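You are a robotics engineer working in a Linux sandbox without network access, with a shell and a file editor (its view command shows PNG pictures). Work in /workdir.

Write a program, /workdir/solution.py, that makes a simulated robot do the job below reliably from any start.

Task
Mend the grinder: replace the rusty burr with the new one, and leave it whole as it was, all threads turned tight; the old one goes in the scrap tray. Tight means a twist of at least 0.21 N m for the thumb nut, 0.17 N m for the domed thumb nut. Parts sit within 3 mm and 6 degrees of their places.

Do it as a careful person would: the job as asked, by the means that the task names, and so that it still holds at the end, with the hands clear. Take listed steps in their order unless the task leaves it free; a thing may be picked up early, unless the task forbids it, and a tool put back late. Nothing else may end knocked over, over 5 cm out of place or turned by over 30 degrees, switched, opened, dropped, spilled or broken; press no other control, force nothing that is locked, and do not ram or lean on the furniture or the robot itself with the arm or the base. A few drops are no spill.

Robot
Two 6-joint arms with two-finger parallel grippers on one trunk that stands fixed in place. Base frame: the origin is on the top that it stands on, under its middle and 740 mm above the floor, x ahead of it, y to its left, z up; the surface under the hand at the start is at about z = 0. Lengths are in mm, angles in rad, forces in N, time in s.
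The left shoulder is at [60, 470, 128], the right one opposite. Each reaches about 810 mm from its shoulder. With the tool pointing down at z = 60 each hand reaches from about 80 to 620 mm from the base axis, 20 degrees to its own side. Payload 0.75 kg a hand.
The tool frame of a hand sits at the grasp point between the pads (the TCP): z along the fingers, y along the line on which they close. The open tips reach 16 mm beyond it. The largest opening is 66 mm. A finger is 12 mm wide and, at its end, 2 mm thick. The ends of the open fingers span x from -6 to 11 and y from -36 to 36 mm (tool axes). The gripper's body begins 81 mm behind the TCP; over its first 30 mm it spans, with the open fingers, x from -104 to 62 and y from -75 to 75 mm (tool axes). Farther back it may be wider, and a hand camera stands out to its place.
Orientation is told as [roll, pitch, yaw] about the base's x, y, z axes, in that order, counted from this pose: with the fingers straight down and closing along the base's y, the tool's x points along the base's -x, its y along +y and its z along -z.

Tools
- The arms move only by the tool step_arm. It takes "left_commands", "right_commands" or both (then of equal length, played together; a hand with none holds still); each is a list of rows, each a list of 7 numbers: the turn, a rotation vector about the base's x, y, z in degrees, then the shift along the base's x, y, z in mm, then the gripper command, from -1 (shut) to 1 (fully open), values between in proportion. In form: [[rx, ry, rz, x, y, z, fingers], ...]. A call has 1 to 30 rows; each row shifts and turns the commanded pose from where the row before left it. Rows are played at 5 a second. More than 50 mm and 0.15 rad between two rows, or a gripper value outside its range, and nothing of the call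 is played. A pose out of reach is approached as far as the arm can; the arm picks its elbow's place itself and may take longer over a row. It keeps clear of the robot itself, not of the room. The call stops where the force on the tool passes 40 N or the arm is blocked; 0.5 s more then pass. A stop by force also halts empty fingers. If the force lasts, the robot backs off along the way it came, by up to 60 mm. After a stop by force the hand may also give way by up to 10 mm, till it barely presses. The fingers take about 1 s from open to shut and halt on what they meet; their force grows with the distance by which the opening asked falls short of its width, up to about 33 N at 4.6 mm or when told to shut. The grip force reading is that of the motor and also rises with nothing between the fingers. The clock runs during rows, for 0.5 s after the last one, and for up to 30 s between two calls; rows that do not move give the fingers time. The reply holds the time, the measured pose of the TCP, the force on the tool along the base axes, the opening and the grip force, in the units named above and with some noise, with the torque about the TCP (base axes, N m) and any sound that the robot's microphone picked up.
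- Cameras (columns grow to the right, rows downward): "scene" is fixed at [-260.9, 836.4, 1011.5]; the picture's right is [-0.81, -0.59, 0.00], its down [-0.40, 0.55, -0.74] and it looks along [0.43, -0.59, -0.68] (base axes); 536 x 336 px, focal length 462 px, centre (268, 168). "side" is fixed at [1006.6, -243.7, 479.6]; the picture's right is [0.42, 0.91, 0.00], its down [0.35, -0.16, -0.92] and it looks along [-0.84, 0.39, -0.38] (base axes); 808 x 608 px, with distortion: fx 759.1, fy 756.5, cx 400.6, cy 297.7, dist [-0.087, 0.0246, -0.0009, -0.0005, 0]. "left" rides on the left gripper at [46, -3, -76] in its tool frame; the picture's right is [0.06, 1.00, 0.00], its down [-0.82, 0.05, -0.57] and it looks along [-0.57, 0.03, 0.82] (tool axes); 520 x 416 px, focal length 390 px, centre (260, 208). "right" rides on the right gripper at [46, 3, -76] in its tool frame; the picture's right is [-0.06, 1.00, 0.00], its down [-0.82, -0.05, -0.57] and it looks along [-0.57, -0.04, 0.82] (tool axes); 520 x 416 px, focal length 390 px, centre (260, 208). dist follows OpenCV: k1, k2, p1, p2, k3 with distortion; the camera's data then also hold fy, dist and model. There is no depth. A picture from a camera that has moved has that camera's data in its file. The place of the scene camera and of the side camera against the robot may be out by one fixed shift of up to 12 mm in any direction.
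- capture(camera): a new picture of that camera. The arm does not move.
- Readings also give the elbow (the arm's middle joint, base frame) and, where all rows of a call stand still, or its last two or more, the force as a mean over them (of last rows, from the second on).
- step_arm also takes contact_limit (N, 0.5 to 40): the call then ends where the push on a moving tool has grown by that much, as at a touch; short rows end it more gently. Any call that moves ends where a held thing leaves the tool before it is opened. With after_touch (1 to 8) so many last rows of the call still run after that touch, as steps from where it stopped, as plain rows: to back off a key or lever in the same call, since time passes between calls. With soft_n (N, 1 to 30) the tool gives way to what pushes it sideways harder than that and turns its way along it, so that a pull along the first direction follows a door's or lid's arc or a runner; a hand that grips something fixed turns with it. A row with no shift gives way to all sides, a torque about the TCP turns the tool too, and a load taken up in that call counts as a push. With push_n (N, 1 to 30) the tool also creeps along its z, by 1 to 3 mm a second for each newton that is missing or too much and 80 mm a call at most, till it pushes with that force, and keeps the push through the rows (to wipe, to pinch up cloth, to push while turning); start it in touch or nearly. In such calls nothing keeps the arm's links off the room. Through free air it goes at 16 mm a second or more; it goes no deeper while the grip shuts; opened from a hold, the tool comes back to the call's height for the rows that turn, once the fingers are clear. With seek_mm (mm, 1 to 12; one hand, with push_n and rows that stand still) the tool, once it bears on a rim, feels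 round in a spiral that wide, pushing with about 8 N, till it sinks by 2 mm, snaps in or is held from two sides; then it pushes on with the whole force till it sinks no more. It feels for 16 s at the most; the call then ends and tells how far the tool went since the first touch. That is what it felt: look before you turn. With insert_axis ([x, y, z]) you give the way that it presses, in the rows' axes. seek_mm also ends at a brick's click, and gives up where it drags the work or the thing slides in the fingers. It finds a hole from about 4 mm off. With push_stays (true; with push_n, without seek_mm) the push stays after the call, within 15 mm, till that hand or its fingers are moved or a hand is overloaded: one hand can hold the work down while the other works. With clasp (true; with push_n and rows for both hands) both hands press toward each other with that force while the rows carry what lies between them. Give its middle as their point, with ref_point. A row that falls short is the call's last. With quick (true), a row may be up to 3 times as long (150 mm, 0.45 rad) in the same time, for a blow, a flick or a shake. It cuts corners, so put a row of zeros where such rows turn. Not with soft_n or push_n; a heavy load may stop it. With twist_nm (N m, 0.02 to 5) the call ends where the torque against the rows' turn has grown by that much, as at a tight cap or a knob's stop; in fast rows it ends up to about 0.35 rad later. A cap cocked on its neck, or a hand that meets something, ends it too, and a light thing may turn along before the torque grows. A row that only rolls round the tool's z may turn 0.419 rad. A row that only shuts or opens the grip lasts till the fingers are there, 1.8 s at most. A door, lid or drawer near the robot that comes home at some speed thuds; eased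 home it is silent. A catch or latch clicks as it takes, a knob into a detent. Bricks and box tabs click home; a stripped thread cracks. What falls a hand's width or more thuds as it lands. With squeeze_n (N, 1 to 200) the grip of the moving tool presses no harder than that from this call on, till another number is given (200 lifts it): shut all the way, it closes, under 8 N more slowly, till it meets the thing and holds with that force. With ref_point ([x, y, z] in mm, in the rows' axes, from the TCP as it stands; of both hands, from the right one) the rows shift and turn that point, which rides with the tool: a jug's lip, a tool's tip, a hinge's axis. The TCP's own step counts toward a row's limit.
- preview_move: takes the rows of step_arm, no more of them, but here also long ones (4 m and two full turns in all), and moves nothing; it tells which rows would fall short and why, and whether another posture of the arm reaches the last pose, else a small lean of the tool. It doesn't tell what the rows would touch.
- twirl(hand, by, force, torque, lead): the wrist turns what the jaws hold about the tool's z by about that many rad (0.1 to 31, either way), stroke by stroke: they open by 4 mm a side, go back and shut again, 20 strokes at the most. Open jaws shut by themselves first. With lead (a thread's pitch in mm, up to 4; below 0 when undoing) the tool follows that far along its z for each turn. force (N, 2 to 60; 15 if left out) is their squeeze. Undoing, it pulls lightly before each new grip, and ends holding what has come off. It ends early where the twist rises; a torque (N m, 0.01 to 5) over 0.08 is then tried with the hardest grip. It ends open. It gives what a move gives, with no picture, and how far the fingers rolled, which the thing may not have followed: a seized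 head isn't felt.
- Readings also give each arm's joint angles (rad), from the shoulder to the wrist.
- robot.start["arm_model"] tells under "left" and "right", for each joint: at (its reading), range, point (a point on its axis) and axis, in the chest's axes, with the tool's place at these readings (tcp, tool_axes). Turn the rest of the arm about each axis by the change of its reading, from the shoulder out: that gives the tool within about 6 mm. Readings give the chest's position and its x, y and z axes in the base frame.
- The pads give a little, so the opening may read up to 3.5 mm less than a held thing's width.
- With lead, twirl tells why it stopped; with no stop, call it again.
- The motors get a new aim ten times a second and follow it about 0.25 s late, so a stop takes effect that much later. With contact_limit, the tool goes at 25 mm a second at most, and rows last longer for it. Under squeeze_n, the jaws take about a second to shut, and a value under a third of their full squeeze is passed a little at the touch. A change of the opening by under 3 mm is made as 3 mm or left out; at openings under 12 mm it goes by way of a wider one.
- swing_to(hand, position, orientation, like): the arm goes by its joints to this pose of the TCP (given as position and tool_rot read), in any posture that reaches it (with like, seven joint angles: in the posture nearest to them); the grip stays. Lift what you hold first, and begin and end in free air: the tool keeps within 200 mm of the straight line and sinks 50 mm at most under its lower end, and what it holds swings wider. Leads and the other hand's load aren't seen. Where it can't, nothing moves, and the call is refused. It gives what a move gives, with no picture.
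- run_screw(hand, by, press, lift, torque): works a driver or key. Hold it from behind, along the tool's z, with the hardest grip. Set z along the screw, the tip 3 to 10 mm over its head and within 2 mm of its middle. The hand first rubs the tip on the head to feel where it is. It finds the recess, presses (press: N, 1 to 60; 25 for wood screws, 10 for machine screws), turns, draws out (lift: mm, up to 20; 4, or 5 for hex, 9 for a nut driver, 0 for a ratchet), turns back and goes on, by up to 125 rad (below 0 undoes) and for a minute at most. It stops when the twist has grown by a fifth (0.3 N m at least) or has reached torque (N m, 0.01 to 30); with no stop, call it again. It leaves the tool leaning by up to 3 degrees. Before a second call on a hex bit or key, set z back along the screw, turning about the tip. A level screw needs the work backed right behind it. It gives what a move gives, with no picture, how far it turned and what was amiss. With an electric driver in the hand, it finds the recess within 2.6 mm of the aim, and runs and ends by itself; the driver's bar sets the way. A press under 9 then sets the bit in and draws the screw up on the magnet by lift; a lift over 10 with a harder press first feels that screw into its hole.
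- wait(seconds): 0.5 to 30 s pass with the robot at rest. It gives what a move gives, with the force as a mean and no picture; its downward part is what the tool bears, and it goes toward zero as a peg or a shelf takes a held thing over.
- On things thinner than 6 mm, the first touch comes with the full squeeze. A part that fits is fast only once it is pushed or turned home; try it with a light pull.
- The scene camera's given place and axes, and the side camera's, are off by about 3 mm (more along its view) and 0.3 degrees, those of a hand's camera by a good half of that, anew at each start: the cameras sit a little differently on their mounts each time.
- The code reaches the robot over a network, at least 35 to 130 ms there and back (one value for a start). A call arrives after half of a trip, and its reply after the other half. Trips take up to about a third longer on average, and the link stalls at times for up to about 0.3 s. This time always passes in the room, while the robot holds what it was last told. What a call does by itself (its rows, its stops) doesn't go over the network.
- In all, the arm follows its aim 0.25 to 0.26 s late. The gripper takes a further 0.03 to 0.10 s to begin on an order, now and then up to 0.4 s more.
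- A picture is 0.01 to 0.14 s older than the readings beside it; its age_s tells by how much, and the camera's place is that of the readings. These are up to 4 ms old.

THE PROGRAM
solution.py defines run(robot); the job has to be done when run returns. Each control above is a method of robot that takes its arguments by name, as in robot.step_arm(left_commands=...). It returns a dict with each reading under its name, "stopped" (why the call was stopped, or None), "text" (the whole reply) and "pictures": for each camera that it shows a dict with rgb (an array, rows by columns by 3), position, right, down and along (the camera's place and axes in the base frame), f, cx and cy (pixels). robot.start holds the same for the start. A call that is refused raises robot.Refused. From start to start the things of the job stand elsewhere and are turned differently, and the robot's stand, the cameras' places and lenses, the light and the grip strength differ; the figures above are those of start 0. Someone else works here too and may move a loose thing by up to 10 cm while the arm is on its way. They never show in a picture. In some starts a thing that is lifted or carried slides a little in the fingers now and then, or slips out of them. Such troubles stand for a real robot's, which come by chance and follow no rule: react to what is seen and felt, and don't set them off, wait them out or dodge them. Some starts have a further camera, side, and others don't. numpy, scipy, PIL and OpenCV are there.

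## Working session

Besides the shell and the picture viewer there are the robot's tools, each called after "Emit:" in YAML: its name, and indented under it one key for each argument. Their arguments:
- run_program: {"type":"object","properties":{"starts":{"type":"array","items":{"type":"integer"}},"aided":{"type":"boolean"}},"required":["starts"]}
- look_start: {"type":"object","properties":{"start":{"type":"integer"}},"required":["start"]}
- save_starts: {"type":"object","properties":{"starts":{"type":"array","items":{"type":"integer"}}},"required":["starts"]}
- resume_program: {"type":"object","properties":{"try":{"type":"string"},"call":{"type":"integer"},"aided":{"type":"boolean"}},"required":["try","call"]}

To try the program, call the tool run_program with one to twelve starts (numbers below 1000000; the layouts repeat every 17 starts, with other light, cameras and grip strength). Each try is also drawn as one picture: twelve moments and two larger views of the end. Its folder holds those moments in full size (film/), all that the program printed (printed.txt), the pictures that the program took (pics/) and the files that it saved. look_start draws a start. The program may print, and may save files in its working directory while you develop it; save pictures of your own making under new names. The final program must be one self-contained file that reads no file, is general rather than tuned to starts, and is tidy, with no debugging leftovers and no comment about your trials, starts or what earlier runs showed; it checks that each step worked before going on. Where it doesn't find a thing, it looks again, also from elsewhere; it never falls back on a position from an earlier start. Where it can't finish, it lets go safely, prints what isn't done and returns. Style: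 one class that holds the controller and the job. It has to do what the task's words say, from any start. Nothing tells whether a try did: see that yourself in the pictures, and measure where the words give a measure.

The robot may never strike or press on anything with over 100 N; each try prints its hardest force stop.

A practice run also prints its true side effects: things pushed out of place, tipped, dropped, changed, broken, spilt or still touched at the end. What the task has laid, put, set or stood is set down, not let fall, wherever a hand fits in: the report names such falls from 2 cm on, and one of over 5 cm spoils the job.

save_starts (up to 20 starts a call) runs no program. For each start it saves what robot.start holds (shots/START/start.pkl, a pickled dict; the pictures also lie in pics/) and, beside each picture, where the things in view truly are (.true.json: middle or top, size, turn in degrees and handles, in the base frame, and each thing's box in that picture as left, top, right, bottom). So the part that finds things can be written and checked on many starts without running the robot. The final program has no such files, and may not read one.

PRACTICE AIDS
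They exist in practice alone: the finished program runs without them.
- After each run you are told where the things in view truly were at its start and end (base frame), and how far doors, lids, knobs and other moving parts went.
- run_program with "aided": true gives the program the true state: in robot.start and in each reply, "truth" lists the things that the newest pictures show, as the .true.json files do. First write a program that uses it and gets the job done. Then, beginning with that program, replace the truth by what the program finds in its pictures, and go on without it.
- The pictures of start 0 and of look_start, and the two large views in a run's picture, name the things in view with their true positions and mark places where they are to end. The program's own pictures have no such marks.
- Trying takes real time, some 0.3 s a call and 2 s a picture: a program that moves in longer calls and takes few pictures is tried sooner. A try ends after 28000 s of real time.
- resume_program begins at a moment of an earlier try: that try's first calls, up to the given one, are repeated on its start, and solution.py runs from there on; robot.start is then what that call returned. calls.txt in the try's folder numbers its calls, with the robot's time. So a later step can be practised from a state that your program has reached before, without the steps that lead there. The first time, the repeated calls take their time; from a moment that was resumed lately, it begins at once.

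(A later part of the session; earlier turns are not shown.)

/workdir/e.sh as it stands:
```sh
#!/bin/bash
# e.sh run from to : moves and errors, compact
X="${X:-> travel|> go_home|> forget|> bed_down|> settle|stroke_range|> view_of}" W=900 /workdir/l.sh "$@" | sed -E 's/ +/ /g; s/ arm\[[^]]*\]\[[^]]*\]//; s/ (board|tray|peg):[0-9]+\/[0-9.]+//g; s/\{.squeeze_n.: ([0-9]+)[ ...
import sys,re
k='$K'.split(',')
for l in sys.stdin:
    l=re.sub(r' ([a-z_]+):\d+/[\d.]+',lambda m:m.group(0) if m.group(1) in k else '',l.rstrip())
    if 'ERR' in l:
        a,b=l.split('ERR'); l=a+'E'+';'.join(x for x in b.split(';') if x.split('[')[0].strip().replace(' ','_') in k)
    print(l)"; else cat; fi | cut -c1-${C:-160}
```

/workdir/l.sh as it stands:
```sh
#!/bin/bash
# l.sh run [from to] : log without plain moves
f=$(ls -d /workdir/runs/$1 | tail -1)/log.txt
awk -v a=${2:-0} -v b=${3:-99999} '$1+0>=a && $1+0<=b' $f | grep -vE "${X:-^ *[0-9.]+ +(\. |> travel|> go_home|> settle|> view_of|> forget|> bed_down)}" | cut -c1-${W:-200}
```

```bash
cd /workdir && K=body,second_nut C=170 ./e.sh 017_start2 333 600
```

```text
 333.5 . l1 [319.9 324.5 76.3] y-31 l4 F[-0.9 -0.5 -1.4] T-0.01 w36.5
 333.5 ==== step 3 call 140 wall 577 cpu 39: take off the second nut
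 333.5 > unscrew(second nut)
 333.5 > approach(left, second nut, _, 25)
 342.7 . l39 [298.2 51.3 176.4] y177 l1 F[3.5 -6.3 2.7] T-0.02 w36.5 miss[1.5 -3.6 -7.6][0.6 0.1 -0.1]
 342.7 #45 l body:60/0.88 second_nut:107/0.86 E body[-2.9 -2.5 -0.0] y-0.6; second nut[-2.8 -2.6 0.5] t0/0
 345.3 . l9 [296.0 56.2 169.0] y177 l0 F[2.0 -3.3 1.0] T0.01 w36.5 miss[0.0 1.1 0.0][0.1 -0.0 -0.0]
 345.3 #46 l body:60/0.92 second_nut:111/0.80 E body[-3.1 -2.5 -0.0] y-0.6; second nut[-3.0 -2.6 0.5] t0/0
 348.2 . l10 [296.6 55.7 154.6] y177 l0 F[-0.9 3.1 -2.4] T-0.04 w36.5 miss[0.8 0.5 1.6][-0.2 -0.3 -0.1]
 348.2 #47 l body:61/0.87 second_nut:123/0.80 E body[-3.1 -2.5 -0.0] y-0.7; second nut[-3.1 -2.6 0.5] t0/0
 350.9 . l9 [295.6 55.0 138.7] y177 l0 F[2.2 -4.4 1.0] T0.03 w36.5 miss[-0.1 -0.2 -0.3][-0.0 -0.1 0.0]
 350.9 #48 l body:58/0.87 second_nut:140/0.71 E body[-3.2 -2.5 -0.0] y-0.7; second nut[-3.2 -2.6 0.5] t0/0
 352.1 . l1 [295.5 55.3 138.8] y177 l0 F[1.0 1.9 -0.5] T0.01 w26.9 sq200
 353.9 . l6 [295.7 55.2 139.2] y-84 l0 F[-1.8 3.1 0.9] T-0.04 w26.9
 355.9 . l6 [295.6 56.2 139.4] y179 l0 F[-0.6 2.9 -1.5] T0.05 w36.8
 356.9 . l1 [295.8 55.4 139.3] y178 l0 F[2.6 -5.2 1.1] T0.03 w25.9 sq200
 358.7 . l6 [295.7 56.3 139.7] y-83 l0 F[2.5 -3.3 4.0] T-0.04 w25.4
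 360.7 . l6 [295.9 56.1 139.7] y179 l0 F[-0.4 1.1 -2.4] T0.00 w37.4
 361.7 . l1 [295.9 55.9 139.4] y178 l0 F[3.8 -6.3 3.4] T0.05 w25.0 sq200
 363.6 . l6 [295.6 56.2 139.7] y-82 l0 F[-0.9 0.9 0.4] T-0.06 w25.0
 365.6 . l6 [295.8 56.4 139.7] y178 l0 F[-1.4 0.9 -1.5] T-0.01 w37.0
 366.6 . l1 [296.1 56.0 139.7] y178 l0 F[4.0 -6.7 3.0] T0.05 w25.8 sq200
 368.5 . l6 [295.3 56.6 140.3] y-83 l0 F[-2.5 2.6 0.3] T-0.05 w25.1
 370.6 . l6 [295.9 55.9 140.1] y178 l0 F[0.1 0.2 -1.1] T0.05 w37.1
 370.6 #49 l body:61/0.86 second_nut:139/0.73 E body[-3.4 -2.4 -0.0] y-0.8; second nut[-3.4 -2.4 -0.3] t0/0
 372.0 . l1 [295.3 55.6 140.6] y178 l0 F[3.2 -6.0 4.6] T-0.01 w26.2 sq200
 373.8 . l6 [295.1 56.9 140.8] y-83 l0 F[-0.6 1.6 4.1] T-0.03 w25.1
 375.8 . l6 [296.2 56.2 140.8] y179 l0 F[-2.3 5.2 -2.8] T0.05 w37.1
 376.8 . l1 [296.6 55.9 140.8] y178 l0 F[2.2 -4.5 2.9] T0.03 w25.9 sq200
 378.6 . l6 [294.9 57.7 141.0] y-83 l0 F[-1.9 3.6 2.4] T-0.03 w25.1
 380.6 . l6 [295.9 56.0 141.3] y179 l0 F[-1.9 5.7 -3.1] T0.03 w37.1
 381.6 . l1 [295.8 55.5 141.3] y178 l0 F[2.7 -3.3 1.9] T0.04 w26.4 sq200
 383.4 . l6 [295.0 57.3 141.3] y-83 l0 F[-1.0 1.8 3.4] T-0.04 w25.3
 385.4 . l6 [296.3 55.9 141.3] y179 l0 F[-1.2 3.1 -0.6] T0.02 w37.1
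 386.4 . l1 [296.0 55.6 141.3] y178 l0 F[-2.3 4.4 -0.3] T0.07 w26.2 sq200
 388.2 . l6 [294.9 57.3 141.5] y-83 l0 F[1.9 0.1 7.0] T-0.06 w25.1
 390.2 . l6 [296.0 56.4 141.8] y179 l0 F[0.0 1.4 0.6] T-0.01 w37.1
 390.2 #50 l body:61/0.89 second_nut:137/0.74 E body[-2.6 -2.4 -0.0] y-0.8; second nut[-2.6 -2.4 -0.1] t0/0
 392.6 . l8 [294.9 55.8 140.5] y177 l0 F[2.5 -2.9 0.9] T0.00 w37.1 miss[-0.2 0.4 0.0][0.1 0.1 0.3]
 393.6 . l1 [294.8 55.5 140.5] y177 l0 F[3.8 -7.1 2.5] T0.02 w26.6 sq200
 395.4 . l6 [295.5 54.8 140.8] y-84 l0 F[3.1 -4.7 -0.2] T-0.01 w26.6
 397.5 . l6 [295.2 56.0 140.7] y179 l0 F[0.6 -0.1 -0.2] T0.04 w36.5
 398.5 . l1 [295.0 55.5 140.8] y178 l0 F[-0.1 -1.4 0.6] T0.08 w26.9 sq200
 400.4 . l6 [295.4 54.9 141.0] y-83 l0 F[3.3 -7.5 2.8] T-0.05 w26.9
 402.5 . l6 [295.1 55.9 141.0] y178 l0 F[1.5 -1.0 -1.1] T0.03 w37.0
 403.5 . l1 [295.2 55.5 141.0] y178 l0 F[0.5 -1.5 -0.3] T-0.03 w26.6 sq200
 405.3 . l6 [295.5 55.2 141.3] y-83 l0 F[3.1 -7.7 2.7] T-0.05 w26.6
 407.3 . l6 [295.2 56.5 141.3] y179 l0 F[1.3 -0.8 -0.3] T0.01 w36.6
 408.5 . l1 [295.5 55.3 141.1] y178 l0 F[4.1 -7.4 2.4] T0.02 w25.3 sq200
 410.3 . l6 [295.4 55.5 141.3] y-83 l0 F[0.4 -1.4 0.2] T-0.05 w25.3
 412.3 . l6 [295.4 55.8 141.3] y179 l0 F[2.2 -3.7 1.4] T-0.02 w37.1
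 412.3 #51 l body:59/0.89 second_nut:141/0.73 E body[-2.8 -2.4 -0.0] y0.2; second nut[-2.8 -2.5 0.0] t0/0
 413.6 . l1 [295.2 55.6 141.4] y178 l0 F[1.0 -1.9 -0.5] T-0.02 w25.3 sq200
 415.3 . l6 [295.2 55.4 141.7] y-83 l0 F[0.6 -2.1 1.3] T-0.03 w25.1
 415.3 > comes_free(left)
 417.5 . l8 [294.3 56.3 142.1] y-83 l1 F[0.1 -0.9 0.1] T0.03 w25.1 miss[-0.9 0.9 -5.1][0.2 0.6 0.2]
 419.7 . l8 [294.3 56.3 142.1] y-83 l0 F[1.3 -1.9 1.7] T0.01 w25.1 miss[-0.9 0.9 0.4][0.0 0.4 0.1]
 419.7 < comes_free = False
 421.7 . l6 [295.3 56.1 141.9] y178 l0 F[0.0 2.3 -1.3] T0.00 w37.1
 422.7 . l1 [295.9 56.4 142.1] y177 l0 F[4.1 -5.5 2.7] T0.04 w25.8 sq200
 424.5 . l6 [293.9 58.2 142.2] y-84 l1 F[-1.5 2.6 1.7] T-0.09 w25.1
 424.5 > comes_free(left)
 426.7 . l8 [292.9 59.1 142.4] y-84 l1 F[-3.5 5.5 -6.5] T-0.02 w25.1 miss[-1.0 0.9 -5.3][0.4 0.6 0.2]
 428.9 . l8 [292.9 59.2 142.4] y-84 l1 F[0.1 -1.0 0.5] T0.01 w25.1 miss[-1.0 1.0 0.2][-0.0 0.4 0.2]
 428.9 < comes_free = False
 430.9 . l6 [293.9 59.9 143.2] y178 l1 F[-0.3 0.8 0.6] T0.04 w37.1
 433.1 . l8 [294.5 55.7 142.7] y177 l0 F[3.1 -5.8 0.7] T-0.04 w37.1 miss[-0.5 0.3 0.6][-0.0 -0.0 -0.0]
 434.3 . l1 [295.9 56.9 142.6] y177 l0 F[0.7 0.4 0.5] T-0.01 w25.4 sq200
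 436.1 . l6 [293.3 59.2 143.0] y-84 l1 F[-4.1 6.6 3.0] T-0.06 w25.3
 436.1 > comes_free(left)
 438.3 . l8 [291.9 59.9 143.0] y-83 l2 F[-0.7 0.8 -2.1] T0.01 w25.1 miss[-1.4 0.7 -5.5][0.3 0.7 0.2]
 440.5 . l8 [291.9 60.0 143.0] y-83 l1 F[2.3 -4.1 4.0] T0.03 w25.0 miss[-1.4 0.8 0.0][0.1 0.5 0.1]
 440.5 < comes_free = False
 442.5 . l6 [293.4 60.2 143.1] y178 l1 F[-2.5 5.8 -3.8] T0.03 w37.1
 444.7 . l8 [294.8 55.8 141.6] y177 l0 F[2.1 -4.4 0.3] T0.04 w37.1 miss[-0.2 0.4 -0.7][0.0 0.2 0.0]
 445.9 . l1 [295.6 57.0 141.6] y177 l0 F[1.1 -1.0 0.2] T0.00 w25.6 sq200
 447.7 . l6 [292.7 59.7 142.4] y-84 l1 F[-2.7 3.4 5.6] T-0.09 w25.3
 447.7 > comes_free(left)
 449.9 . l8 [291.7 59.5 142.0] y-84 l2 F[-1.3 0.6 -2.7] T0.06 w25.3 miss[-1.0 -0.2 -5.9][0.2 0.8 0.3]
 452.1 . l8 [291.6 59.6 141.9] y-84 l2 F[-2.0 1.3 -0.3] T0.05 w25.3 miss[-1.1 -0.1 -0.5][0.0 0.4 0.2]
 452.1 < comes_free = False
 454.1 . l6 [293.6 60.6 142.1] y178 l1 F[1.7 -2.2 -1.1] T0.06 w37.4
 454.1 > follow(_, second nut)
 454.1 match second nut n=1 reach 4 0.3s: 0.23[294.2 56.0 127.1]
 454.1 match second nut n=1 reach 64 0.0s: 0.53[292.1 55.4 127.1]
 454.1 #52 l body:59/0.32 second_nut:139/0.83 E body[-1.1 -2.2 -0.0] y-0.1; second nut[-2.1 -3.1 0.3] t0/0
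 457.0 . l8 [294.2 55.4 143.4] y177 l0 F[4.4 -6.3 1.8] T0.03 w37.1 miss[-0.2 -0.4 0.5][0.2 -0.1 0.1]
 458.0 . l1 [294.2 55.0 143.4] y177 l0 F[3.5 -6.3 2.0] T0.04 w26.1 sq200
 460.0 . l6 [292.1 57.6 143.6] y-84 l1 F[-0.7 0.6 4.4] T-0.08 w25.1
 460.0 > comes_free(left)
 462.2 . l8 [291.0 58.0 144.0] y-84 l2 F[-3.8 5.7 -6.8] T0.01 w25.1 miss[-1.1 0.4 -5.1][0.4 0.7 0.2]
 464.4 . l8 [291.0 58.1 144.0] y-84 l1 F[-0.5 0.2 0.5] T0.03 w25.1 miss[-1.1 0.5 0.4][-0.1 0.5 0.1]
 464.4 < comes_free = False
 466.4 . l6 [292.2 58.7 143.8] y178 l1 F[0.2 0.5 -1.0] T0.00 w37.1
 468.6 . l8 [294.1 56.2 143.8] y177 l0 F[1.7 -2.1 -0.3] T0.00 w37.1 miss[-0.3 0.4 0.7][0.0 -0.2 0.1]
 469.6 . l1 [294.2 55.6 143.7] y177 l0 F[2.8 -6.7 3.7] T0.01 w25.9 sq200
 471.5 . l6 [291.2 58.5 144.1] y-84 l1 F[-1.7 1.4 3.9] T-0.10 w25.3
 471.5 > comes_free(left)
 473.7 . l8 [289.9 58.9 144.3] y-84 l2 F[-2.1 1.8 -2.5] T0.02 w25.3 miss[-1.3 0.4 -5.3][0.4 0.7 0.0]
 475.9 . l8 [289.8 59.0 144.3] y-84 l1 F[-0.8 -0.6 -0.1] T0.06 w25.3 miss[-1.4 0.5 0.2][-0.1 0.6 0.1]
 475.9 < comes_free = False
 477.9 . l6 [291.1 60.0 144.7] y178 l1 F[-2.1 4.3 -3.7] T0.06 w37.6
 480.1 . l8 [294.0 56.5 143.9] y177 l0 F[-1.5 3.0 -1.7] T0.00 w37.3 miss[-0.4 0.7 0.5][0.2 -0.0 0.1]
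 481.3 . l1 [294.1 55.7 144.0] y177 l0 F[0.7 -3.9 0.3] T0.04 w25.9 sq200
 483.1 . l6 [290.7 58.5 144.6] y-84 l1 F[-5.6 5.6 3.4] T-0.05 w25.4
 483.1 > comes_free(left)
 485.3 . l8 [289.7 58.6 144.3] y-84 l2 F[-2.3 1.8 -2.7] T0.05 w25.4 miss[-1.0 0.1 -5.8][0.3 0.7 0.0]
 487.5 . l8 [289.6 58.8 144.3] y-84 l1 F[-1.1 -1.0 0.5] T0.03 w25.3 miss[-1.1 0.3 -0.3][-0.1 0.4 0.0]
 487.5 < comes_free = False
 489.5 . l6 [292.0 59.0 145.0] y178 l1 F[-1.2 4.1 -2.3] T0.03 w37.4
 491.7 . l8 [294.0 55.9 142.0] y177 l0 F[2.6 -4.4 0.3] T0.01 w37.3 miss[-0.4 0.1 -1.7][0.1 0.2 0.2]
 492.7 . l1 [292.3 54.5 142.5] y177 l0 F[-1.3 -0.4 0.8] T0.03 w25.3 sq200
 494.5 . l6 [289.6 57.8 142.8] y-84 l1 F[-4.0 4.3 4.9] T-0.06 w25.3
 494.5 > comes_free(left)
 496.7 . l8 [288.4 57.8 142.7] y-84 l2 F[-5.2 8.4 -7.8] T-0.03 w25.3 miss[-1.2 0.0 -5.6][0.5 0.6 -0.2]
 498.9 . l8 [288.4 57.9 142.7] y-84 l2 F[-2.0 1.2 -0.3] T-0.08 w25.3 miss[-1.2 0.1 -0.1][0.1 0.4 -0.2]
 498.9 < comes_free = False
 500.9 . l6 [289.4 58.6 143.1] y178 l2 F[-0.2 -0.6 -0.1] T-0.01 w37.1
 500.9 > follow(_, second nut)
 500.9 match second nut n=1 reach 4 0.3s: 0.14[291.8 55.8 128.4]
 500.9 match second nut n=1 reach 64 0.0s: 0.46[288.7 54.2 128.4]
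 500.9 #53 l body:56/0.06 second_nut:141/0.78 E body[2.9 -0.3 -0.0] y1.0; second nut[-2.5 -2.3 0.5] t0/0
 503.7 . l8 [294.7 55.7 144.4] y177 l0 F[1.0 -2.2 0.4] T0.03 w37.1 miss[0.3 0.0 0.4][-0.0 0.0 0.1]
 504.7 . l1 [294.5 54.7 144.8] y177 l0 F[-1.5 2.3 0.3] T0.00 w24.6 sq200
 506.5 . l6 [290.2 58.2 147.2] y-84 l1 F[-6.0 6.6 6.8] T-0.13 w24.3
 506.5 > comes_free(left)
 509.1 fix_aim [-0.4 -0.3 0.6] T-0.01 ["left joints allow a turn about the tool's z of: [2.618, -3.316]", 'stopped in row 5 (left hand): the held thing left the tool; the
 509.1 . l9 [290.5 62.8 151.5] y-84 l2 F[-3.8 5.9 -3.9] T0.02 w0.0
 509.1 !! SETBACK stopped in row 5 (left hand): the held thing left the tool; the commanded pose is now the measured one
 509.1 > recover()
 509.1 > put_away(left)
 509.1 > lower_away(left)
 509.1 > back_off(left)
 509.9 . l1 [291.1 62.5 152.7] y-84 l2 F[-4.6 7.2 -3.9] T0.04 w0.0
 511.1 . l1 [287.9 61.0 152.4] y-84 l2 F[-3.6 -0.2 -0.7] T0.04 w36.5
 513.9 . l11 [291.3 61.5 167.1] y-84 l2 F[1.5 -2.6 1.4] T0.01 w37.0 miss[0.8 -1.3 0.6][-0.3 0.1 -0.1]
 516.5 . l9 [291.9 60.7 204.7] y-84 l2 F[-2.0 0.5 -1.6] T0.01 w37.0 miss[1.4 -2.1 -0.3][-0.1 0.2 -0.2]
 516.5 > bring(second nut, _)
 516.5 plan second nut 0.2s: left yaw -66 lean 0
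 516.5 > take(left, second nut, [0.0 0.0 24.0])
 516.5 > approach(left, second nut, _, 20)
 519.6 . l12 [289.6 53.6 189.6] y-66 l0 F[1.1 -2.6 0.3] T0.00 w37.0 miss[1.2 -1.0 0.6][-0.3 -0.1 -0.0]
 519.6 > follow(_, second nut)
 519.6 match second nut n=1 reach 4 0.3s: 0.08[290.3 54.1 128.5]
 519.6 match second nut n=1 reach 64 0.0s: 0.53[290.8 45.7 128.5]
 519.6 #54 l body:53/0.17 second_nut:100/0.86 E body[2.2 5.2 -0.0] y-1.7; second nut[-3.7 -1.2 0.5] t0/0
 522.9 . l10 [290.3 47.1 174.0] y-65 l0 F[-2.1 2.1 -2.3] T0.03 w37.0 miss[-0.0 -0.6 -0.0][-0.2 -0.0 0.1]
 522.9 #55 l body:47/0.30 second_nut:111/0.86 E body[2.3 5.1 -0.0] y-1.6; second nut[-3.8 -1.2 0.5] t0/0
 525.6 . l9 [290.0 47.7 157.4] y-65 l0 F[0.4 -2.5 0.5] T0.02 w37.0 miss[-0.1 -0.1 -0.7][-0.1 0.0 0.0]
 525.6 #56 l body:50/0.30 second_nut:126/0.82 E body[2.3 5.0 -0.0] y-1.5; second nut[-3.9 -1.1 0.5] t0/0
 528.3 . l9 [289.6 48.1 144.0] y-65 l0 F[2.4 -6.1 1.6] T0.02 w37.0 miss[-0.5 0.3 -0.0][-0.1 -0.2 -0.1]
 528.3 #57 l body:55/0.29 second_nut:140/0.77 E body[2.3 5.0 -0.0] y-1.3; second nut[-4.0 -1.1 0.5] t0/0
 529.7 . l1 [289.8 48.3 144.1] y-65 l0 F[3.1 -7.4 3.5] T0.02 w25.0 sq200
 529.7 > lift(left, second nut)
 532.8 . l12 [291.5 50.2 152.6] y-65 l2 F[-4.2 9.3 -18.3] T0.00 w25.0 miss[1.7 1.9 -13.5][1.4 0.9 0.3]
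 535.0 . l8 [290.9 49.7 152.1] y-65 l2 F[-0.4 0.8 -12.9] T-0.02 w25.0 miss[1.1 1.4 -14.0][1.6 1.0 0.1]
 537.2 . l8 [290.4 49.3 151.5] y-65 l2 F[-3.5 5.7 -16.0] T0.00 w25.0 miss[0.6 1.0 -14.6][1.5 1.1 0.0]
 539.4 . l8 [290.2 49.3 151.5] y-65 l2 F[-3.0 3.8 -15.3] T-0.03 w25.0 miss[0.4 1.0 -14.6][1.5 1.1 0.0]
 541.6 . l8 [290.0 49.3 151.1] y-65 l2 F[-2.2 3.2 -15.1] T0.01 w25.0 miss[0.2 1.0 -15.0][1.4 1.1 0.0]
 543.8 . l8 [289.4 48.5 150.6] y-66 l2 F[-1.2 3.6 -16.5] T0.01 w25.0 miss[-0.4 0.2 -15.5][1.5 0.9 -0.1]
 543.8 > sink(left, _, 0)
 546.8 . l12 [286.8 46.5 146.3] y-66 l1 F[1.1 -8.1 5.5] T0.01 w25.0 miss[-3.0 -1.8 2.2][-0.5 0.3 -0.3]
 546.8 < sink = True
 546.8 > let_go(left, second nut, None)
 547.6 . l1 [286.8 46.5 146.3] y-66 l1 F[0.8 -6.6 4.4] T0.04 w25.0
 548.6 . l1 [287.5 46.8 145.5] y-66 l1 F[1.2 -3.8 1.4] T0.00 w37.0
 551.2 . l10 [288.5 47.0 160.7] y-66 l1 F[0.0 -0.3 -2.9] T0.02 w37.0 miss[1.0 0.2 -0.8][0.0 0.2 0.1]
 551.2 #58 l body:54/0.12 second_nut:124/0.84 E body[5.6 6.8 -0.0] y-0.2; second nut[-4.2 -0.7 1.1] t2/0
 554.3 . l11 [288.4 46.2 190.4] y-66 l1 F[0.1 -1.1 -1.5] T-0.02 w37.0 miss[0.9 -0.6 -0.1][-0.2 0.0 -0.0]
 554.3 #59 l body:53/0.12 second_nut:99/0.92 E body[5.7 6.6 -0.0] y-0.2; second nut[-4.1 -0.6 1.1] t2/0
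 554.3 !! SETBACK the second nut sticks
 554.3 > recover()
 554.3 > put_away(left)
 554.3 > lower_away(left)
 554.3 > back_off(left)
 555.3 . l1 [288.1 46.5 190.6] y-66 l1 F[0.6 -2.8 1.2] T0.03 w37.0
 556.1 . l1 [288.1 46.5 190.6] y-66 l1 F[1.5 -2.4 0.6] T0.02 w37.0
 559.0 . l11 [288.8 46.6 205.8] y-66 l1 F[0.2 -1.1 -0.4] T-0.03 w37.0 miss[0.7 0.1 0.3][0.0 0.1 -0.0]
 561.1 . l8 [289.8 47.0 220.9] y-66 l1 F[-2.9 6.7 -4.7] T-0.03 w37.0 miss[1.7 0.5 0.4][0.2 0.1 0.1]
 561.1 > bring(second nut, _)
 561.1 plan second nut 0.1s: left yaw -91 lean 2
 561.1 > take(left, second nut, [0.0 0.0 24.0])
 561.1 > approach(left, second nut, _, 20)
 564.4 . l13 [287.3 47.0 189.9] y-91 l2 F[4.1 -8.8 4.1] T0.00 w37.0 miss[0.4 0.1 0.3][-0.2 -0.0 0.0]
 564.4 #60 l body:59/0.19 second_nut:100/0.85 E body[5.5 6.8 -0.0] y-0.2; second nut[-3.9 -0.8 1.1] t2/0
 567.0 . l9 [286.8 46.7 174.5] y-91 l2 F[2.1 -4.6 1.5] T0.00 w37.0 miss[-0.3 -0.1 -0.0][0.1 0.1 0.0]
 567.0 #61 l body:61/0.15 second_nut:111/0.80 E body[5.5 6.9 -0.0] y-0.2; second nut[-3.9 -0.8 1.1] t3/0
 570.0 . l10 [287.4 47.5 157.7] y-91 l3 F[-0.8 0.3 -2.2] T0.02 w37.0 miss[0.1 0.5 -0.9][0.1 -0.1 -0.1]
 570.0 #62 l body:60/0.11 second_nut:126/0.80 E body[5.5 6.8 -0.0] y-0.0; second nut[-3.8 -0.7 1.3] t3/0
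 572.7 . l9 [287.1 47.9 145.9] y-91 l3 F[1.2 -3.4 0.6] T0.02 w37.0 miss[-0.3 0.9 1.0][-0.0 -0.0 -0.0]
 572.7 #63 l body:57/0.10 second_nut:140/0.74 E body[5.6 6.8 -0.0] y0.2; second nut[-3.7 -0.6 1.7] t2/0
 574.1 . l1 [287.5 47.9 146.1] y-91 l3 F[2.3 -4.1 1.1] T0.00 w26.9 sq200
 574.1 > lift(left, second nut)
 577.1 . l12 [289.5 52.3 155.3] y-91 l2 F[-4.0 11.2 -16.6] T0.03 w26.9 miss[2.0 4.4 -12.8][1.8 0.8 0.3]
 579.3 . l8 [289.4 50.9 154.5] y-91 l1 F[2.9 -2.7 -10.2] T-0.02 w26.9 miss[1.9 3.0 -13.6][1.8 0.5 0.3]
 581.5 . l8 [289.1 50.6 154.0] y-91 l2 F[1.2 1.1 -12.3] T0.04 w26.9 miss[1.6 2.7 -14.1][1.7 0.7 0.3]
 583.7 . l8 [288.7 50.6 154.1] y-91 l1 F[0.1 3.6 -15.0] T-0.04 w26.9 miss[1.2 2.7 -14.0][2.0 0.7 0.1]
 585.9 . l8 [288.6 50.1 153.8] y-91 l1 F[3.0 -1.4 -11.9] T-0.05 w26.9 miss[1.1 2.2 -14.3][2.0 0.7 0.2]
 588.1 . l8 [288.0 50.0 153.8] y-91 l1 F[-0.4 2.9 -14.3] T-0.04 w26.9 miss[0.5 2.1 -14.3][2.0 0.7 0.1]
 588.1 > sink(left, _, 0)
 591.1 . l12 [284.6 47.3 148.0] y-91 l3 F[-0.8 -1.1 -0.4] T-0.01 w26.9 miss[-2.9 -0.7 1.9][-0.3 0.0 -0.2]
 591.1 < sink = True
 591.1 > let_go(left, second nut, None)
 591.9 . l1 [284.6 47.3 148.0] y-91 l3 F[2.6 -3.0 -0.9] T-0.07 w26.9
 592.9 . l1 [284.6 47.2 147.7] y-91 l3 F[5.4 -7.9 3.0] T-0.04 w36.8
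 595.5 . l10 [283.8 47.0 163.3] y-91 l3 F[2.6 -5.7 0.9] T0.01 w36.8 miss[-0.8 -0.2 -0.4][-0.0 -0.0 -0.1]
 595.5 #64 l body:61/0.27 second_nut:121/0.80 E body[8.3 9.1 -0.0] y-0.0; second nut[-3.2 -0.7 2.8] t4/0
 598.4 . l10 [285.1 46.1 192.0] y-92 l3 F[-0.5 -1.1 -1.4] T0.03 w36.8 miss[0.5 -1.1 -0.7][0.1 -0.1 -0.2]
 598.4 #65 l body:60/0.38 second_nut:100/0.88 E body[8.2 9.3 -0.0] y0.0; second nut[-3.2 -0.7 2.8] t4/0
 598.4 !! SETBACK the second nut sticks
 598.4 > recover()
 598.4 > put_away(left)
 598.4 > lower_away(left)
 598.4 > back_off(left)
 599.5 . l1 [285.3 46.1 192.1] y-92 l3 F[-2.4 4.0 -3.1] T0.00 w36.8
```

```bash
cd /workdir && K=body,second_nut C=150 ./e.sh 017_start5 355 530 | grep -v "comes_free(" 
```

```text
 357.7 . l10 [329.0 27.6 153.0] y-151 l0 F[2.3 -3.5 0.7] T0.04 w36.6 miss[-0.4 0.8 0.0][0.1 -0.0 -0.1]
 357.7 #47 l body:56/0.91 second_nut:123/0.76 E body[5.8 -0.2 0.0] y-0.5; second nut[5.2 0.9 0.5] t0/0
 360.3 . l9 [328.2 28.4 138.1] y-151 l0 F[-4.8 9.5 -5.8] T-0.01 w36.6 miss[-1.1 1.9 -0.9][0.2 0.1 0.0]
 360.3 #48 l body:58/0.89 second_nut:138/0.70 E body[5.7 -0.2 0.0] y-0.5; second nut[5.2 0.8 0.5] t0/0
 362.8 . l8 [329.0 25.7 138.0] y-151 l0 F[4.8 -8.7 1.4] T0.00 w36.6 miss[-0.3 -0.8 -1.0][0.0 -0.0 -0.0]
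 363.8 . l1 [328.6 26.5 138.1] y-151 l0 F[4.1 -8.9 4.8] T0.05 w26.7 sq200
 365.6 . l6 [329.5 26.4 138.3] y-47 l0 F[-3.1 5.1 0.0] T-0.07 w26.7
 367.6 . l6 [329.2 26.6 138.8] y-150 l0 F[2.9 -4.0 2.1] T0.03 w36.6
 368.8 . l1 [329.1 26.7 138.8] y-150 l0 F[2.2 -7.2 4.9] T0.05 w24.9 sq200
 370.6 . l6 [329.1 27.0 139.3] y-46 l0 F[3.6 -8.2 4.4] T0.00 w24.9
 372.6 . l6 [329.2 26.6 139.5] y-150 l0 F[2.9 -5.9 2.0] T0.00 w36.9
 373.8 . l1 [329.4 27.2 139.4] y-150 l0 F[5.7 -9.5 6.1] T-0.01 w26.4 sq200
 375.6 . l6 [327.6 28.0 139.2] y-47 l1 F[-10.1 17.2 -4.6] T-0.02 w25.2
 377.6 . l6 [329.6 26.3 138.4] y-150 l0 F[1.8 -4.4 0.7] T0.02 w37.2
 378.6 . l1 [329.2 26.7 138.3] y-150 l0 F[5.5 -10.7 6.6] T0.03 w27.0 sq200
 380.4 . l6 [329.0 27.0 138.7] y-46 l0 F[-7.8 12.7 -5.8] T-0.07 w27.0
 382.4 . l6 [330.2 26.1 139.1] y-150 l0 F[3.5 -8.7 3.4] T0.05 w36.9
 382.4 #49 l body:59/0.86 second_nut:137/0.70 E body[5.6 -0.2 0.0] y-0.5; second nut[5.1 0.9 -0.3] t0/0
 384.9 . l8 [330.0 26.8 139.7] y-151 l0 F[-2.7 3.9 -2.6] T-0.01 w36.9 miss[0.8 0.4 0.4][-0.2 -0.0 0.1]
 385.9 . l1 [330.2 26.8 139.8] y-151 l0 F[-1.4 2.9 0.4] T-0.03 w25.5 sq200
 387.8 . l6 [328.6 27.6 140.2] y-47 l0 F[-5.2 7.4 -1.4] T-0.05 w25.5
 389.8 . l6 [330.2 26.3 140.1] y-150 l0 F[6.6 -11.9 3.7] T0.01 w37.5
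 390.7 . l1 [329.7 27.1 139.3] y-151 l0 F[3.1 -3.5 0.3] T0.05 w25.5 sq200
 392.5 . l6 [328.2 27.4 139.6] y-46 l0 F[0.5 -1.1 0.0] T-0.01 w25.2
 394.6 . l6 [330.1 26.8 140.0] y-150 l0 F[3.8 -6.8 2.4] T0.06 w37.2
 395.6 . l1 [329.9 27.0 139.6] y-151 l0 F[6.8 -13.4 7.6] T0.07 w27.0 sq200
 397.4 . l6 [328.5 27.1 140.1] y-46 l0 F[-9.0 15.4 -4.9] T-0.07 w26.7
 399.4 . l6 [330.0 26.1 138.4] y-150 l0 F[6.1 -11.4 3.7] T0.05 w36.9
 400.4 . l1 [330.1 26.8 138.3] y-150 l0 F[5.1 -10.2 4.7] T0.01 w26.1 sq200
 402.3 . l6 [328.4 27.9 138.7] y-46 l1 F[-6.0 11.0 -6.6] T-0.06 w25.5
 404.7 . l6 [330.0 26.1 136.9] y-150 l0 F[8.5 -13.2 3.5] T0.02 w36.6
 404.7 #50 l body:57/0.85 second_nut:142/0.72 E body[5.6 -0.3 0.0] y-0.5; second nut[5.1 0.7 -0.2] t0/0
 407.1 . l8 [329.8 27.1 139.1] y-151 l0 F[-2.4 4.4 -3.5] T-0.05 w36.6 miss[0.6 0.7 -1.3][0.1 0.1 0.0]
 408.1 . l1 [329.9 27.3 139.2] y-151 l0 F[3.3 -6.4 0.8] T0.01 w25.5 sq200
 409.9 . l6 [327.7 27.9 139.6] y-47 l1 F[-8.1 13.8 -5.5] T-0.07 w25.2
 411.9 . l6 [329.7 25.8 140.9] y-149 l0 F[5.5 -11.1 4.2] T0.02 w37.2
 412.9 . l1 [329.2 26.9 139.8] y-150 l0 F[3.0 -2.7 -0.5] T0.07 w26.7 sq200
 414.8 . l6 [328.7 26.9 140.1] y-46 l1 F[-5.9 9.8 -4.2] T-0.07 w26.7
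 416.8 . l6 [329.8 26.6 137.8] y-150 l0 F[7.6 -13.0 3.6] T0.03 w36.9
 419.0 . l8 [329.0 26.7 140.3] y-151 l0 F[-1.4 2.3 -2.2] T0.01 w36.9 miss[-0.2 0.4 -0.7][0.1 0.0 0.1]
 420.0 . l1 [329.6 27.2 140.5] y-151 l0 F[-1.2 3.0 -0.2] T-0.06 w25.8 sq200
 421.8 . l6 [328.2 27.9 140.7] y-47 l1 F[-3.1 6.4 0.3] T-0.05 w25.5
 423.8 . l6 [329.5 26.1 140.3] y-150 l0 F[5.4 -9.3 2.3] T-0.01 w37.5
 424.8 . l1 [329.0 26.9 139.6] y-150 l0 F[6.2 -11.6 4.7] T0.01 w25.5 sq200
 426.5 . l6 [328.5 27.1 139.9] y-46 l0 F[-5.1 7.8 -2.8] T-0.05 w25.2
 428.5 . l6 [329.3 25.8 142.9] y-149 l0 F[-1.0 3.0 -1.1] T-0.05 w37.2
 428.5 #51 l body:53/0.86 second_nut:138/0.76 E body[5.6 -0.3 0.0] y-0.5; second nut[5.1 0.8 -0.0] t0/0
 430.0 . l1 [329.0 26.6 141.8] y-150 l0 F[6.5 -11.6 8.2] T0.09 w26.7 sq200
 431.8 . l6 [328.7 26.6 142.1] y-46 l0 F[-3.7 7.4 -0.2] T-0.05 w26.7
 433.9 . l8 [326.7 26.2 142.6] y-46 l2 F[0.2 -0.1 -5.3] T0.00 w26.7 miss[-2.1 -0.4 -5.0][0.9 0.9 -0.1]
 436.1 . l8 [326.6 26.3 142.6] y-46 l1 F[5.5 -10.3 5.3] T0.03 w26.7 miss[-2.2 -0.3 0.5][0.4 0.4 -0.1]
 436.1 < comes_free = False
 438.1 . l6 [328.0 25.5 138.8] y-151 l1 F[7.6 -14.4 3.2] T0.03 w36.9
 440.3 . l8 [330.4 26.0 142.0] y-151 l0 F[5.2 -11.1 3.1] T0.02 w36.9 miss[1.3 -0.4 0.1][-0.1 -0.0 0.1]
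 442.5 . l8 [328.1 26.6 144.8] y-151 l0 F[1.2 -3.5 1.1] T0.07 w36.9 miss[-1.0 0.2 2.9][-0.2 -0.2 -0.0]
 444.7 . l8 [328.7 26.2 140.2] y-151 l0 F[0.0 -1.1 -0.8] T-0.01 w36.9 miss[-0.4 -0.2 -1.7][-0.1 0.1 -0.0]
 445.7 . l1 [328.6 26.9 140.3] y-151 l0 F[-1.7 3.0 -0.4] T0.02 w26.1 sq200
 447.5 . l6 [325.6 27.9 140.8] y-47 l1 F[-10.7 18.4 -6.2] T-0.06 w26.1
 449.7 . l8 [323.8 27.9 141.2] y-48 l2 F[1.4 -3.9 -2.8] T0.06 w25.5 miss[-1.8 -0.0 -5.1][0.8 0.8 -0.2]
 451.9 . l8 [323.8 28.0 141.2] y-48 l1 F[-0.8 0.4 -2.5] T-0.02 w25.5 miss[-1.8 0.1 0.4][0.2 0.3 -0.3]
 451.9 < comes_free = False
 453.9 . l6 [325.2 28.8 142.5] y-150 l1 F[-4.8 8.9 -4.2] T0.01 w37.5
 456.1 . l8 [329.2 26.4 142.8] y-151 l0 F[-3.1 7.1 -3.2] T0.00 w37.5 miss[0.1 0.0 0.6][0.1 -0.2 -0.0]
 457.1 . l1 [328.9 27.7 142.8] y-151 l0 F[-2.9 5.6 0.0] T-0.03 w24.9 sq200
 458.9 . l6 [322.7 28.4 142.9] y-47 l2 F[-12.9 21.7 -4.2] T-0.04 w24.9
 461.3 . l9 [321.8 28.0 143.0] y-47 l3 F[4.3 -7.7 -1.3] T0.02 w24.9 miss[-0.9 -0.4 -5.4][0.8 0.7 -0.0]
 463.5 . l8 [321.9 28.1 143.0] y-47 l2 F[1.1 -0.8 0.1] T0.01 w24.9 miss[-0.8 -0.3 0.1][0.5 0.6 0.0]
 463.5 < comes_free = False
 465.5 . l6 [323.8 27.2 141.1] y-150 l2 F[7.0 -13.3 3.6] T0.05 w36.9
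 467.7 . l8 [327.9 26.6 142.8] y-151 l0 F[-2.1 4.3 -2.3] T-0.05 w36.9 miss[-1.2 0.2 0.4][-0.1 -0.2 0.1]
 469.9 . l8 [328.4 26.6 141.4] y-151 l0 F[4.0 -8.6 1.7] T0.04 w36.9 miss[-0.7 0.2 -1.0][0.0 0.0 -0.0]
 470.9 . l1 [327.4 27.8 141.5] y-151 l0 F[-5.6 9.2 -1.3] T0.01 w25.8 sq200
 472.8 . l6 [321.3 28.1 141.7] y-47 l2 F[-10.0 13.3 -0.3] T-0.01 w25.5
 475.1 . l9 [320.3 28.6 142.1] y-47 l3 F[4.6 -8.4 -2.2] T0.02 w25.2 miss[-1.0 0.5 -5.1][0.9 0.8 -0.1]
 477.4 . l8 [320.3 28.6 142.1] y-47 l3 F[-6.8 11.3 -8.7] T0.04 w25.2 miss[-1.0 0.5 0.4][0.6 0.7 -0.1]
 477.4 < comes_free = False
 479.4 . l6 [322.7 27.0 139.3] y-151 l2 F[8.1 -13.8 3.4] T-0.02 w37.2
 479.4 > follow(_, second nut)
 479.4 match second nut n=1 reach 4 0.3s: 0.16[328.1 27.2 127.1]
 479.4 match second nut n=1 reach 64 0.0s: 0.43[324.2 25.7 127.1]
 479.4 #52 l body:53/0.11 second_nut:142/0.80 E body[8.5 1.6 0.0] y1.6; second nut[5.2 0.7 0.3] t0/0
 482.5 . l9 [329.4 24.3 143.0] y-151 l0 F[2.0 -5.4 0.5] T0.01 w37.2 miss[0.3 -1.9 0.1][0.3 -0.0 -0.1]
 484.7 . l8 [330.1 24.8 142.1] y-151 l0 F[2.4 -4.7 1.1] T0.01 w37.2 miss[1.0 -1.4 -0.8][0.1 0.0 0.1]
 486.9 . l8 [329.3 27.0 144.9] y-151 l0 F[2.9 -4.3 0.9] T0.01 w37.2 miss[0.2 0.8 2.0][-0.3 -0.1 0.1]
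 488.1 . l1 [333.4 31.0 145.2] y-151 l1 F[4.1 -1.2 0.1] T-0.03 w19.5 sq200
 488.1 !! SETBACK the fingers have missed the second nut
 488.1 > recover()
 488.1 > put_away(left)
 488.1 > lower_away(left)
 488.1 > back_off(left)
 488.9 . l1 [333.6 31.2 145.2] y-151 l1 F[-2.6 2.5 -4.2] T0.03 w19.2
 490.3 . l1 [333.8 30.0 147.2] y-151 l1 F[2.4 -2.6 -3.1] T-0.08 w36.0
 493.9 . l15 [332.9 31.0 159.4] y-151 l1 F[-3.4 5.8 -4.2] T-0.01 w37.2 miss[-0.5 -0.0 -0.8][0.2 0.3 -0.1]
 497.3 . l14 [334.2 29.8 205.6] y-151 l1 F[0.7 1.1 -2.0] T0.04 w37.2 miss[0.8 -1.2 0.6][0.2 -0.1 0.1]
 497.3 > search(second nut, [324.2 25.7 127.3])
 503.3 . l27 [290.2 87.8 337.0] y-59 l2 F[-1.5 0.8 -1.4] T0.02 w66.0 miss[0.9 -4.2 3.9][0.0 0.4 -0.1]
 503.3 match second nut n=99 reach 44 0.6s: 0.55[332.9 14.8 98.5] 0.50[327.8 25.4 122.5] 0.49[331.6 16.1 98.5]
 503.3 match second nut n=60 reach 6 0.1s: 0.50[328.7 24.0 122.5] 0.47[333.5 13.1 98.5] 0.43[333.9 13.3 98.5]
 503.3 > examine(second nut, [328.7 24.0 114.0])
 503.3 #53 l body:121/0.53 E body[7.7 1.6 0.0] y1.4
 508.7 . l19 [319.8 41.3 205.6] y-59 l0 F[2.5 -5.7 0.6] T-0.01 w66.0 miss[0.0 2.4 -4.3][0.4 -0.0 0.0]
 508.7 > follow(_, body)
 508.7 match body n=1 reach 4 0.4s: 0.29[339.1 90.5 92.0]
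 508.7 match body n=11 reach 64 0.1s: 0.44[341.4 90.2 92.0] 0.43[343.9 89.8 92.0] 0.32[345.2 90.8 92.0]
 508.7 match second nut n=81 reach 44 0.6s: 0.62[326.8 23.8 128.0] 0.60[325.5 22.9 128.0] 0.58[326.3 24.5 125.6]
 508.7 match second nut n=60 reach 6 0.1s: 0.64[326.8 23.8 128.0] 0.57[325.5 22.9 128.0] 0.56[325.7 24.0 125.6]
 508.7 #54 l body:118/0.66 second_nut:83/0.79 E body[5.0 1.4 0.0] y-0.4; second nut[9.2 -2.0 -0.9] t30/0
 515.5 . l21 [310.4 25.2 209.7] y-8 l0 F[4.3 -9.4 2.6] T-0.01 w66.0 miss[0.3 -0.1 -3.9][-0.1 0.5 -0.0]
 515.5 #55 l body:129/0.70 second_nut:88/0.48 E body[4.9 1.2 0.0] y-0.4; second nut[9.0 -2.0 -0.6] t29/0
 522.0 . l28 [333.5 39.2 215.6] y-110 l0 F[5.0 -9.3 4.8] T-0.03 w66.0 miss[0.3 0.0 1.8][-0.2 -0.4 0.3]
 522.0 < examine = True
 522.0 < search = True
 522.0 > bring(second nut, _)
 522.0 plan second nut 0.3s: left yaw -48 lean 2
 522.0 > take(left, second nut, [-6.2 0.4 24.3])
 522.0 > approach(left, second nut, _, 20)
 522.0 #56 l body:79/0.92 second_nut:85/0.42 E body[5.0 0.8 0.0] y-0.3; second nut[8.8 -2.3 -0.3] t28/0
 527.8 . l23 [325.0 24.8 191.0] y-48 l2 F[6.9 -13.8 6.6] T0.02 w36.9 miss[-0.5 0.7 2.4][-0.2 -0.1 -0.0]
 527.8 #57 l body:66/0.85 second_nut:90/0.84 E body[4.7 0.5 0.0] y-0.2; second nut[8.2 -1.9 -0.3] t25/0
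```

```bash
cd /workdir && for s in 0 1 3 4 11 14 15; do echo "#### $s"; grep "SETBACK\|==== step" runs/017_start$s/log.txt | sed -E 's/call.*cpu [0-9]+//; s/ +/ /g' | cut -c1-110 | awk '{ if ($0 ~ /====/) {last=$0} else { if (last) print last; last=""; print } }'; done; echo; for s in 6 9 13; do grep "==== step" runs/017_start$s/log.txt | awk '{printf "%d ", $1}'; echo; done
```

```text
#### 0
 986.5 ==== step 8 : put on the new burr
1145.7 !! SETBACK the new burr won't go down
1344.4 ==== step 10 : put on the hopper
1501.2 !! SETBACK the hopper won't go down
1705.0 !! SETBACK the hopper won't go down
2228.5 ==== step 13 : put on the crank
2228.5 !! SETBACK no grip brings the crank to its place
#### 1
1413.1 ==== step 8 : put on the new burr
1424.8 !! SETBACK the new burr isn't where it was
1640.8 ==== step 10 : put on the hopper
1817.1 !! SETBACK the hopper won't go down
#### 3
 364.9 ==== step 3 : take off the second nut
 464.5 !! SETBACK the hand doesn't come to rest where it should
 714.5 !! SETBACK the hand doesn't come to rest where it should
1278.7 ==== step 8 : put on the new burr
1422.8 !! SETBACK the new burr has shifted in the fingers
1544.0 ==== step 9 : put on the ring
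1678.0 !! SETBACK the ring has shifted in the fingers
#### 4
 387.0 ==== step 3 : take off the second nut
 619.4 !! SETBACK the hand doesn't come to rest where it should
1026.2 ==== step 7 : put the rusty burr in the tray
1047.4 !! SETBACK the rusty burr isn't where it was
1603.2 !! SETBACK the rusty burr isn't where it was
1815.8 !! SETBACK the rusty burr isn't where it was
#### 11
1615.9 ==== step 13 : put on the crank
1630.6 !! SETBACK the crank isn't where it was
#### 14
1272.5 ==== step 10 : put on the hopper
1438.3 !! SETBACK the hopper won't go down
1737.5 ==== step 12 : put on the second nut
1748.7 !! SETBACK the second nut isn't where it was
#### 15
 145.2 ==== step 1 : take off the domed nut
 208.3 !! SETBACK the domed nut isn't where it was
 312.6 ==== step 2 : take off the crank
 323.1 !! SETBACK the crank isn't where it was

2 177 315 359 542 740 796 864 935 1003 1074 1136 1306 1458 1528 1678 1700 1700 
2 138 299 345 601 793 857 925 1008 1109 1186 1286 1460 1663 1726 1894 1919 1919 
2 142 281 332 586 781 847 911 1030 1102 1167 1295 1462 1658 1716 1880 1901 1901 
```

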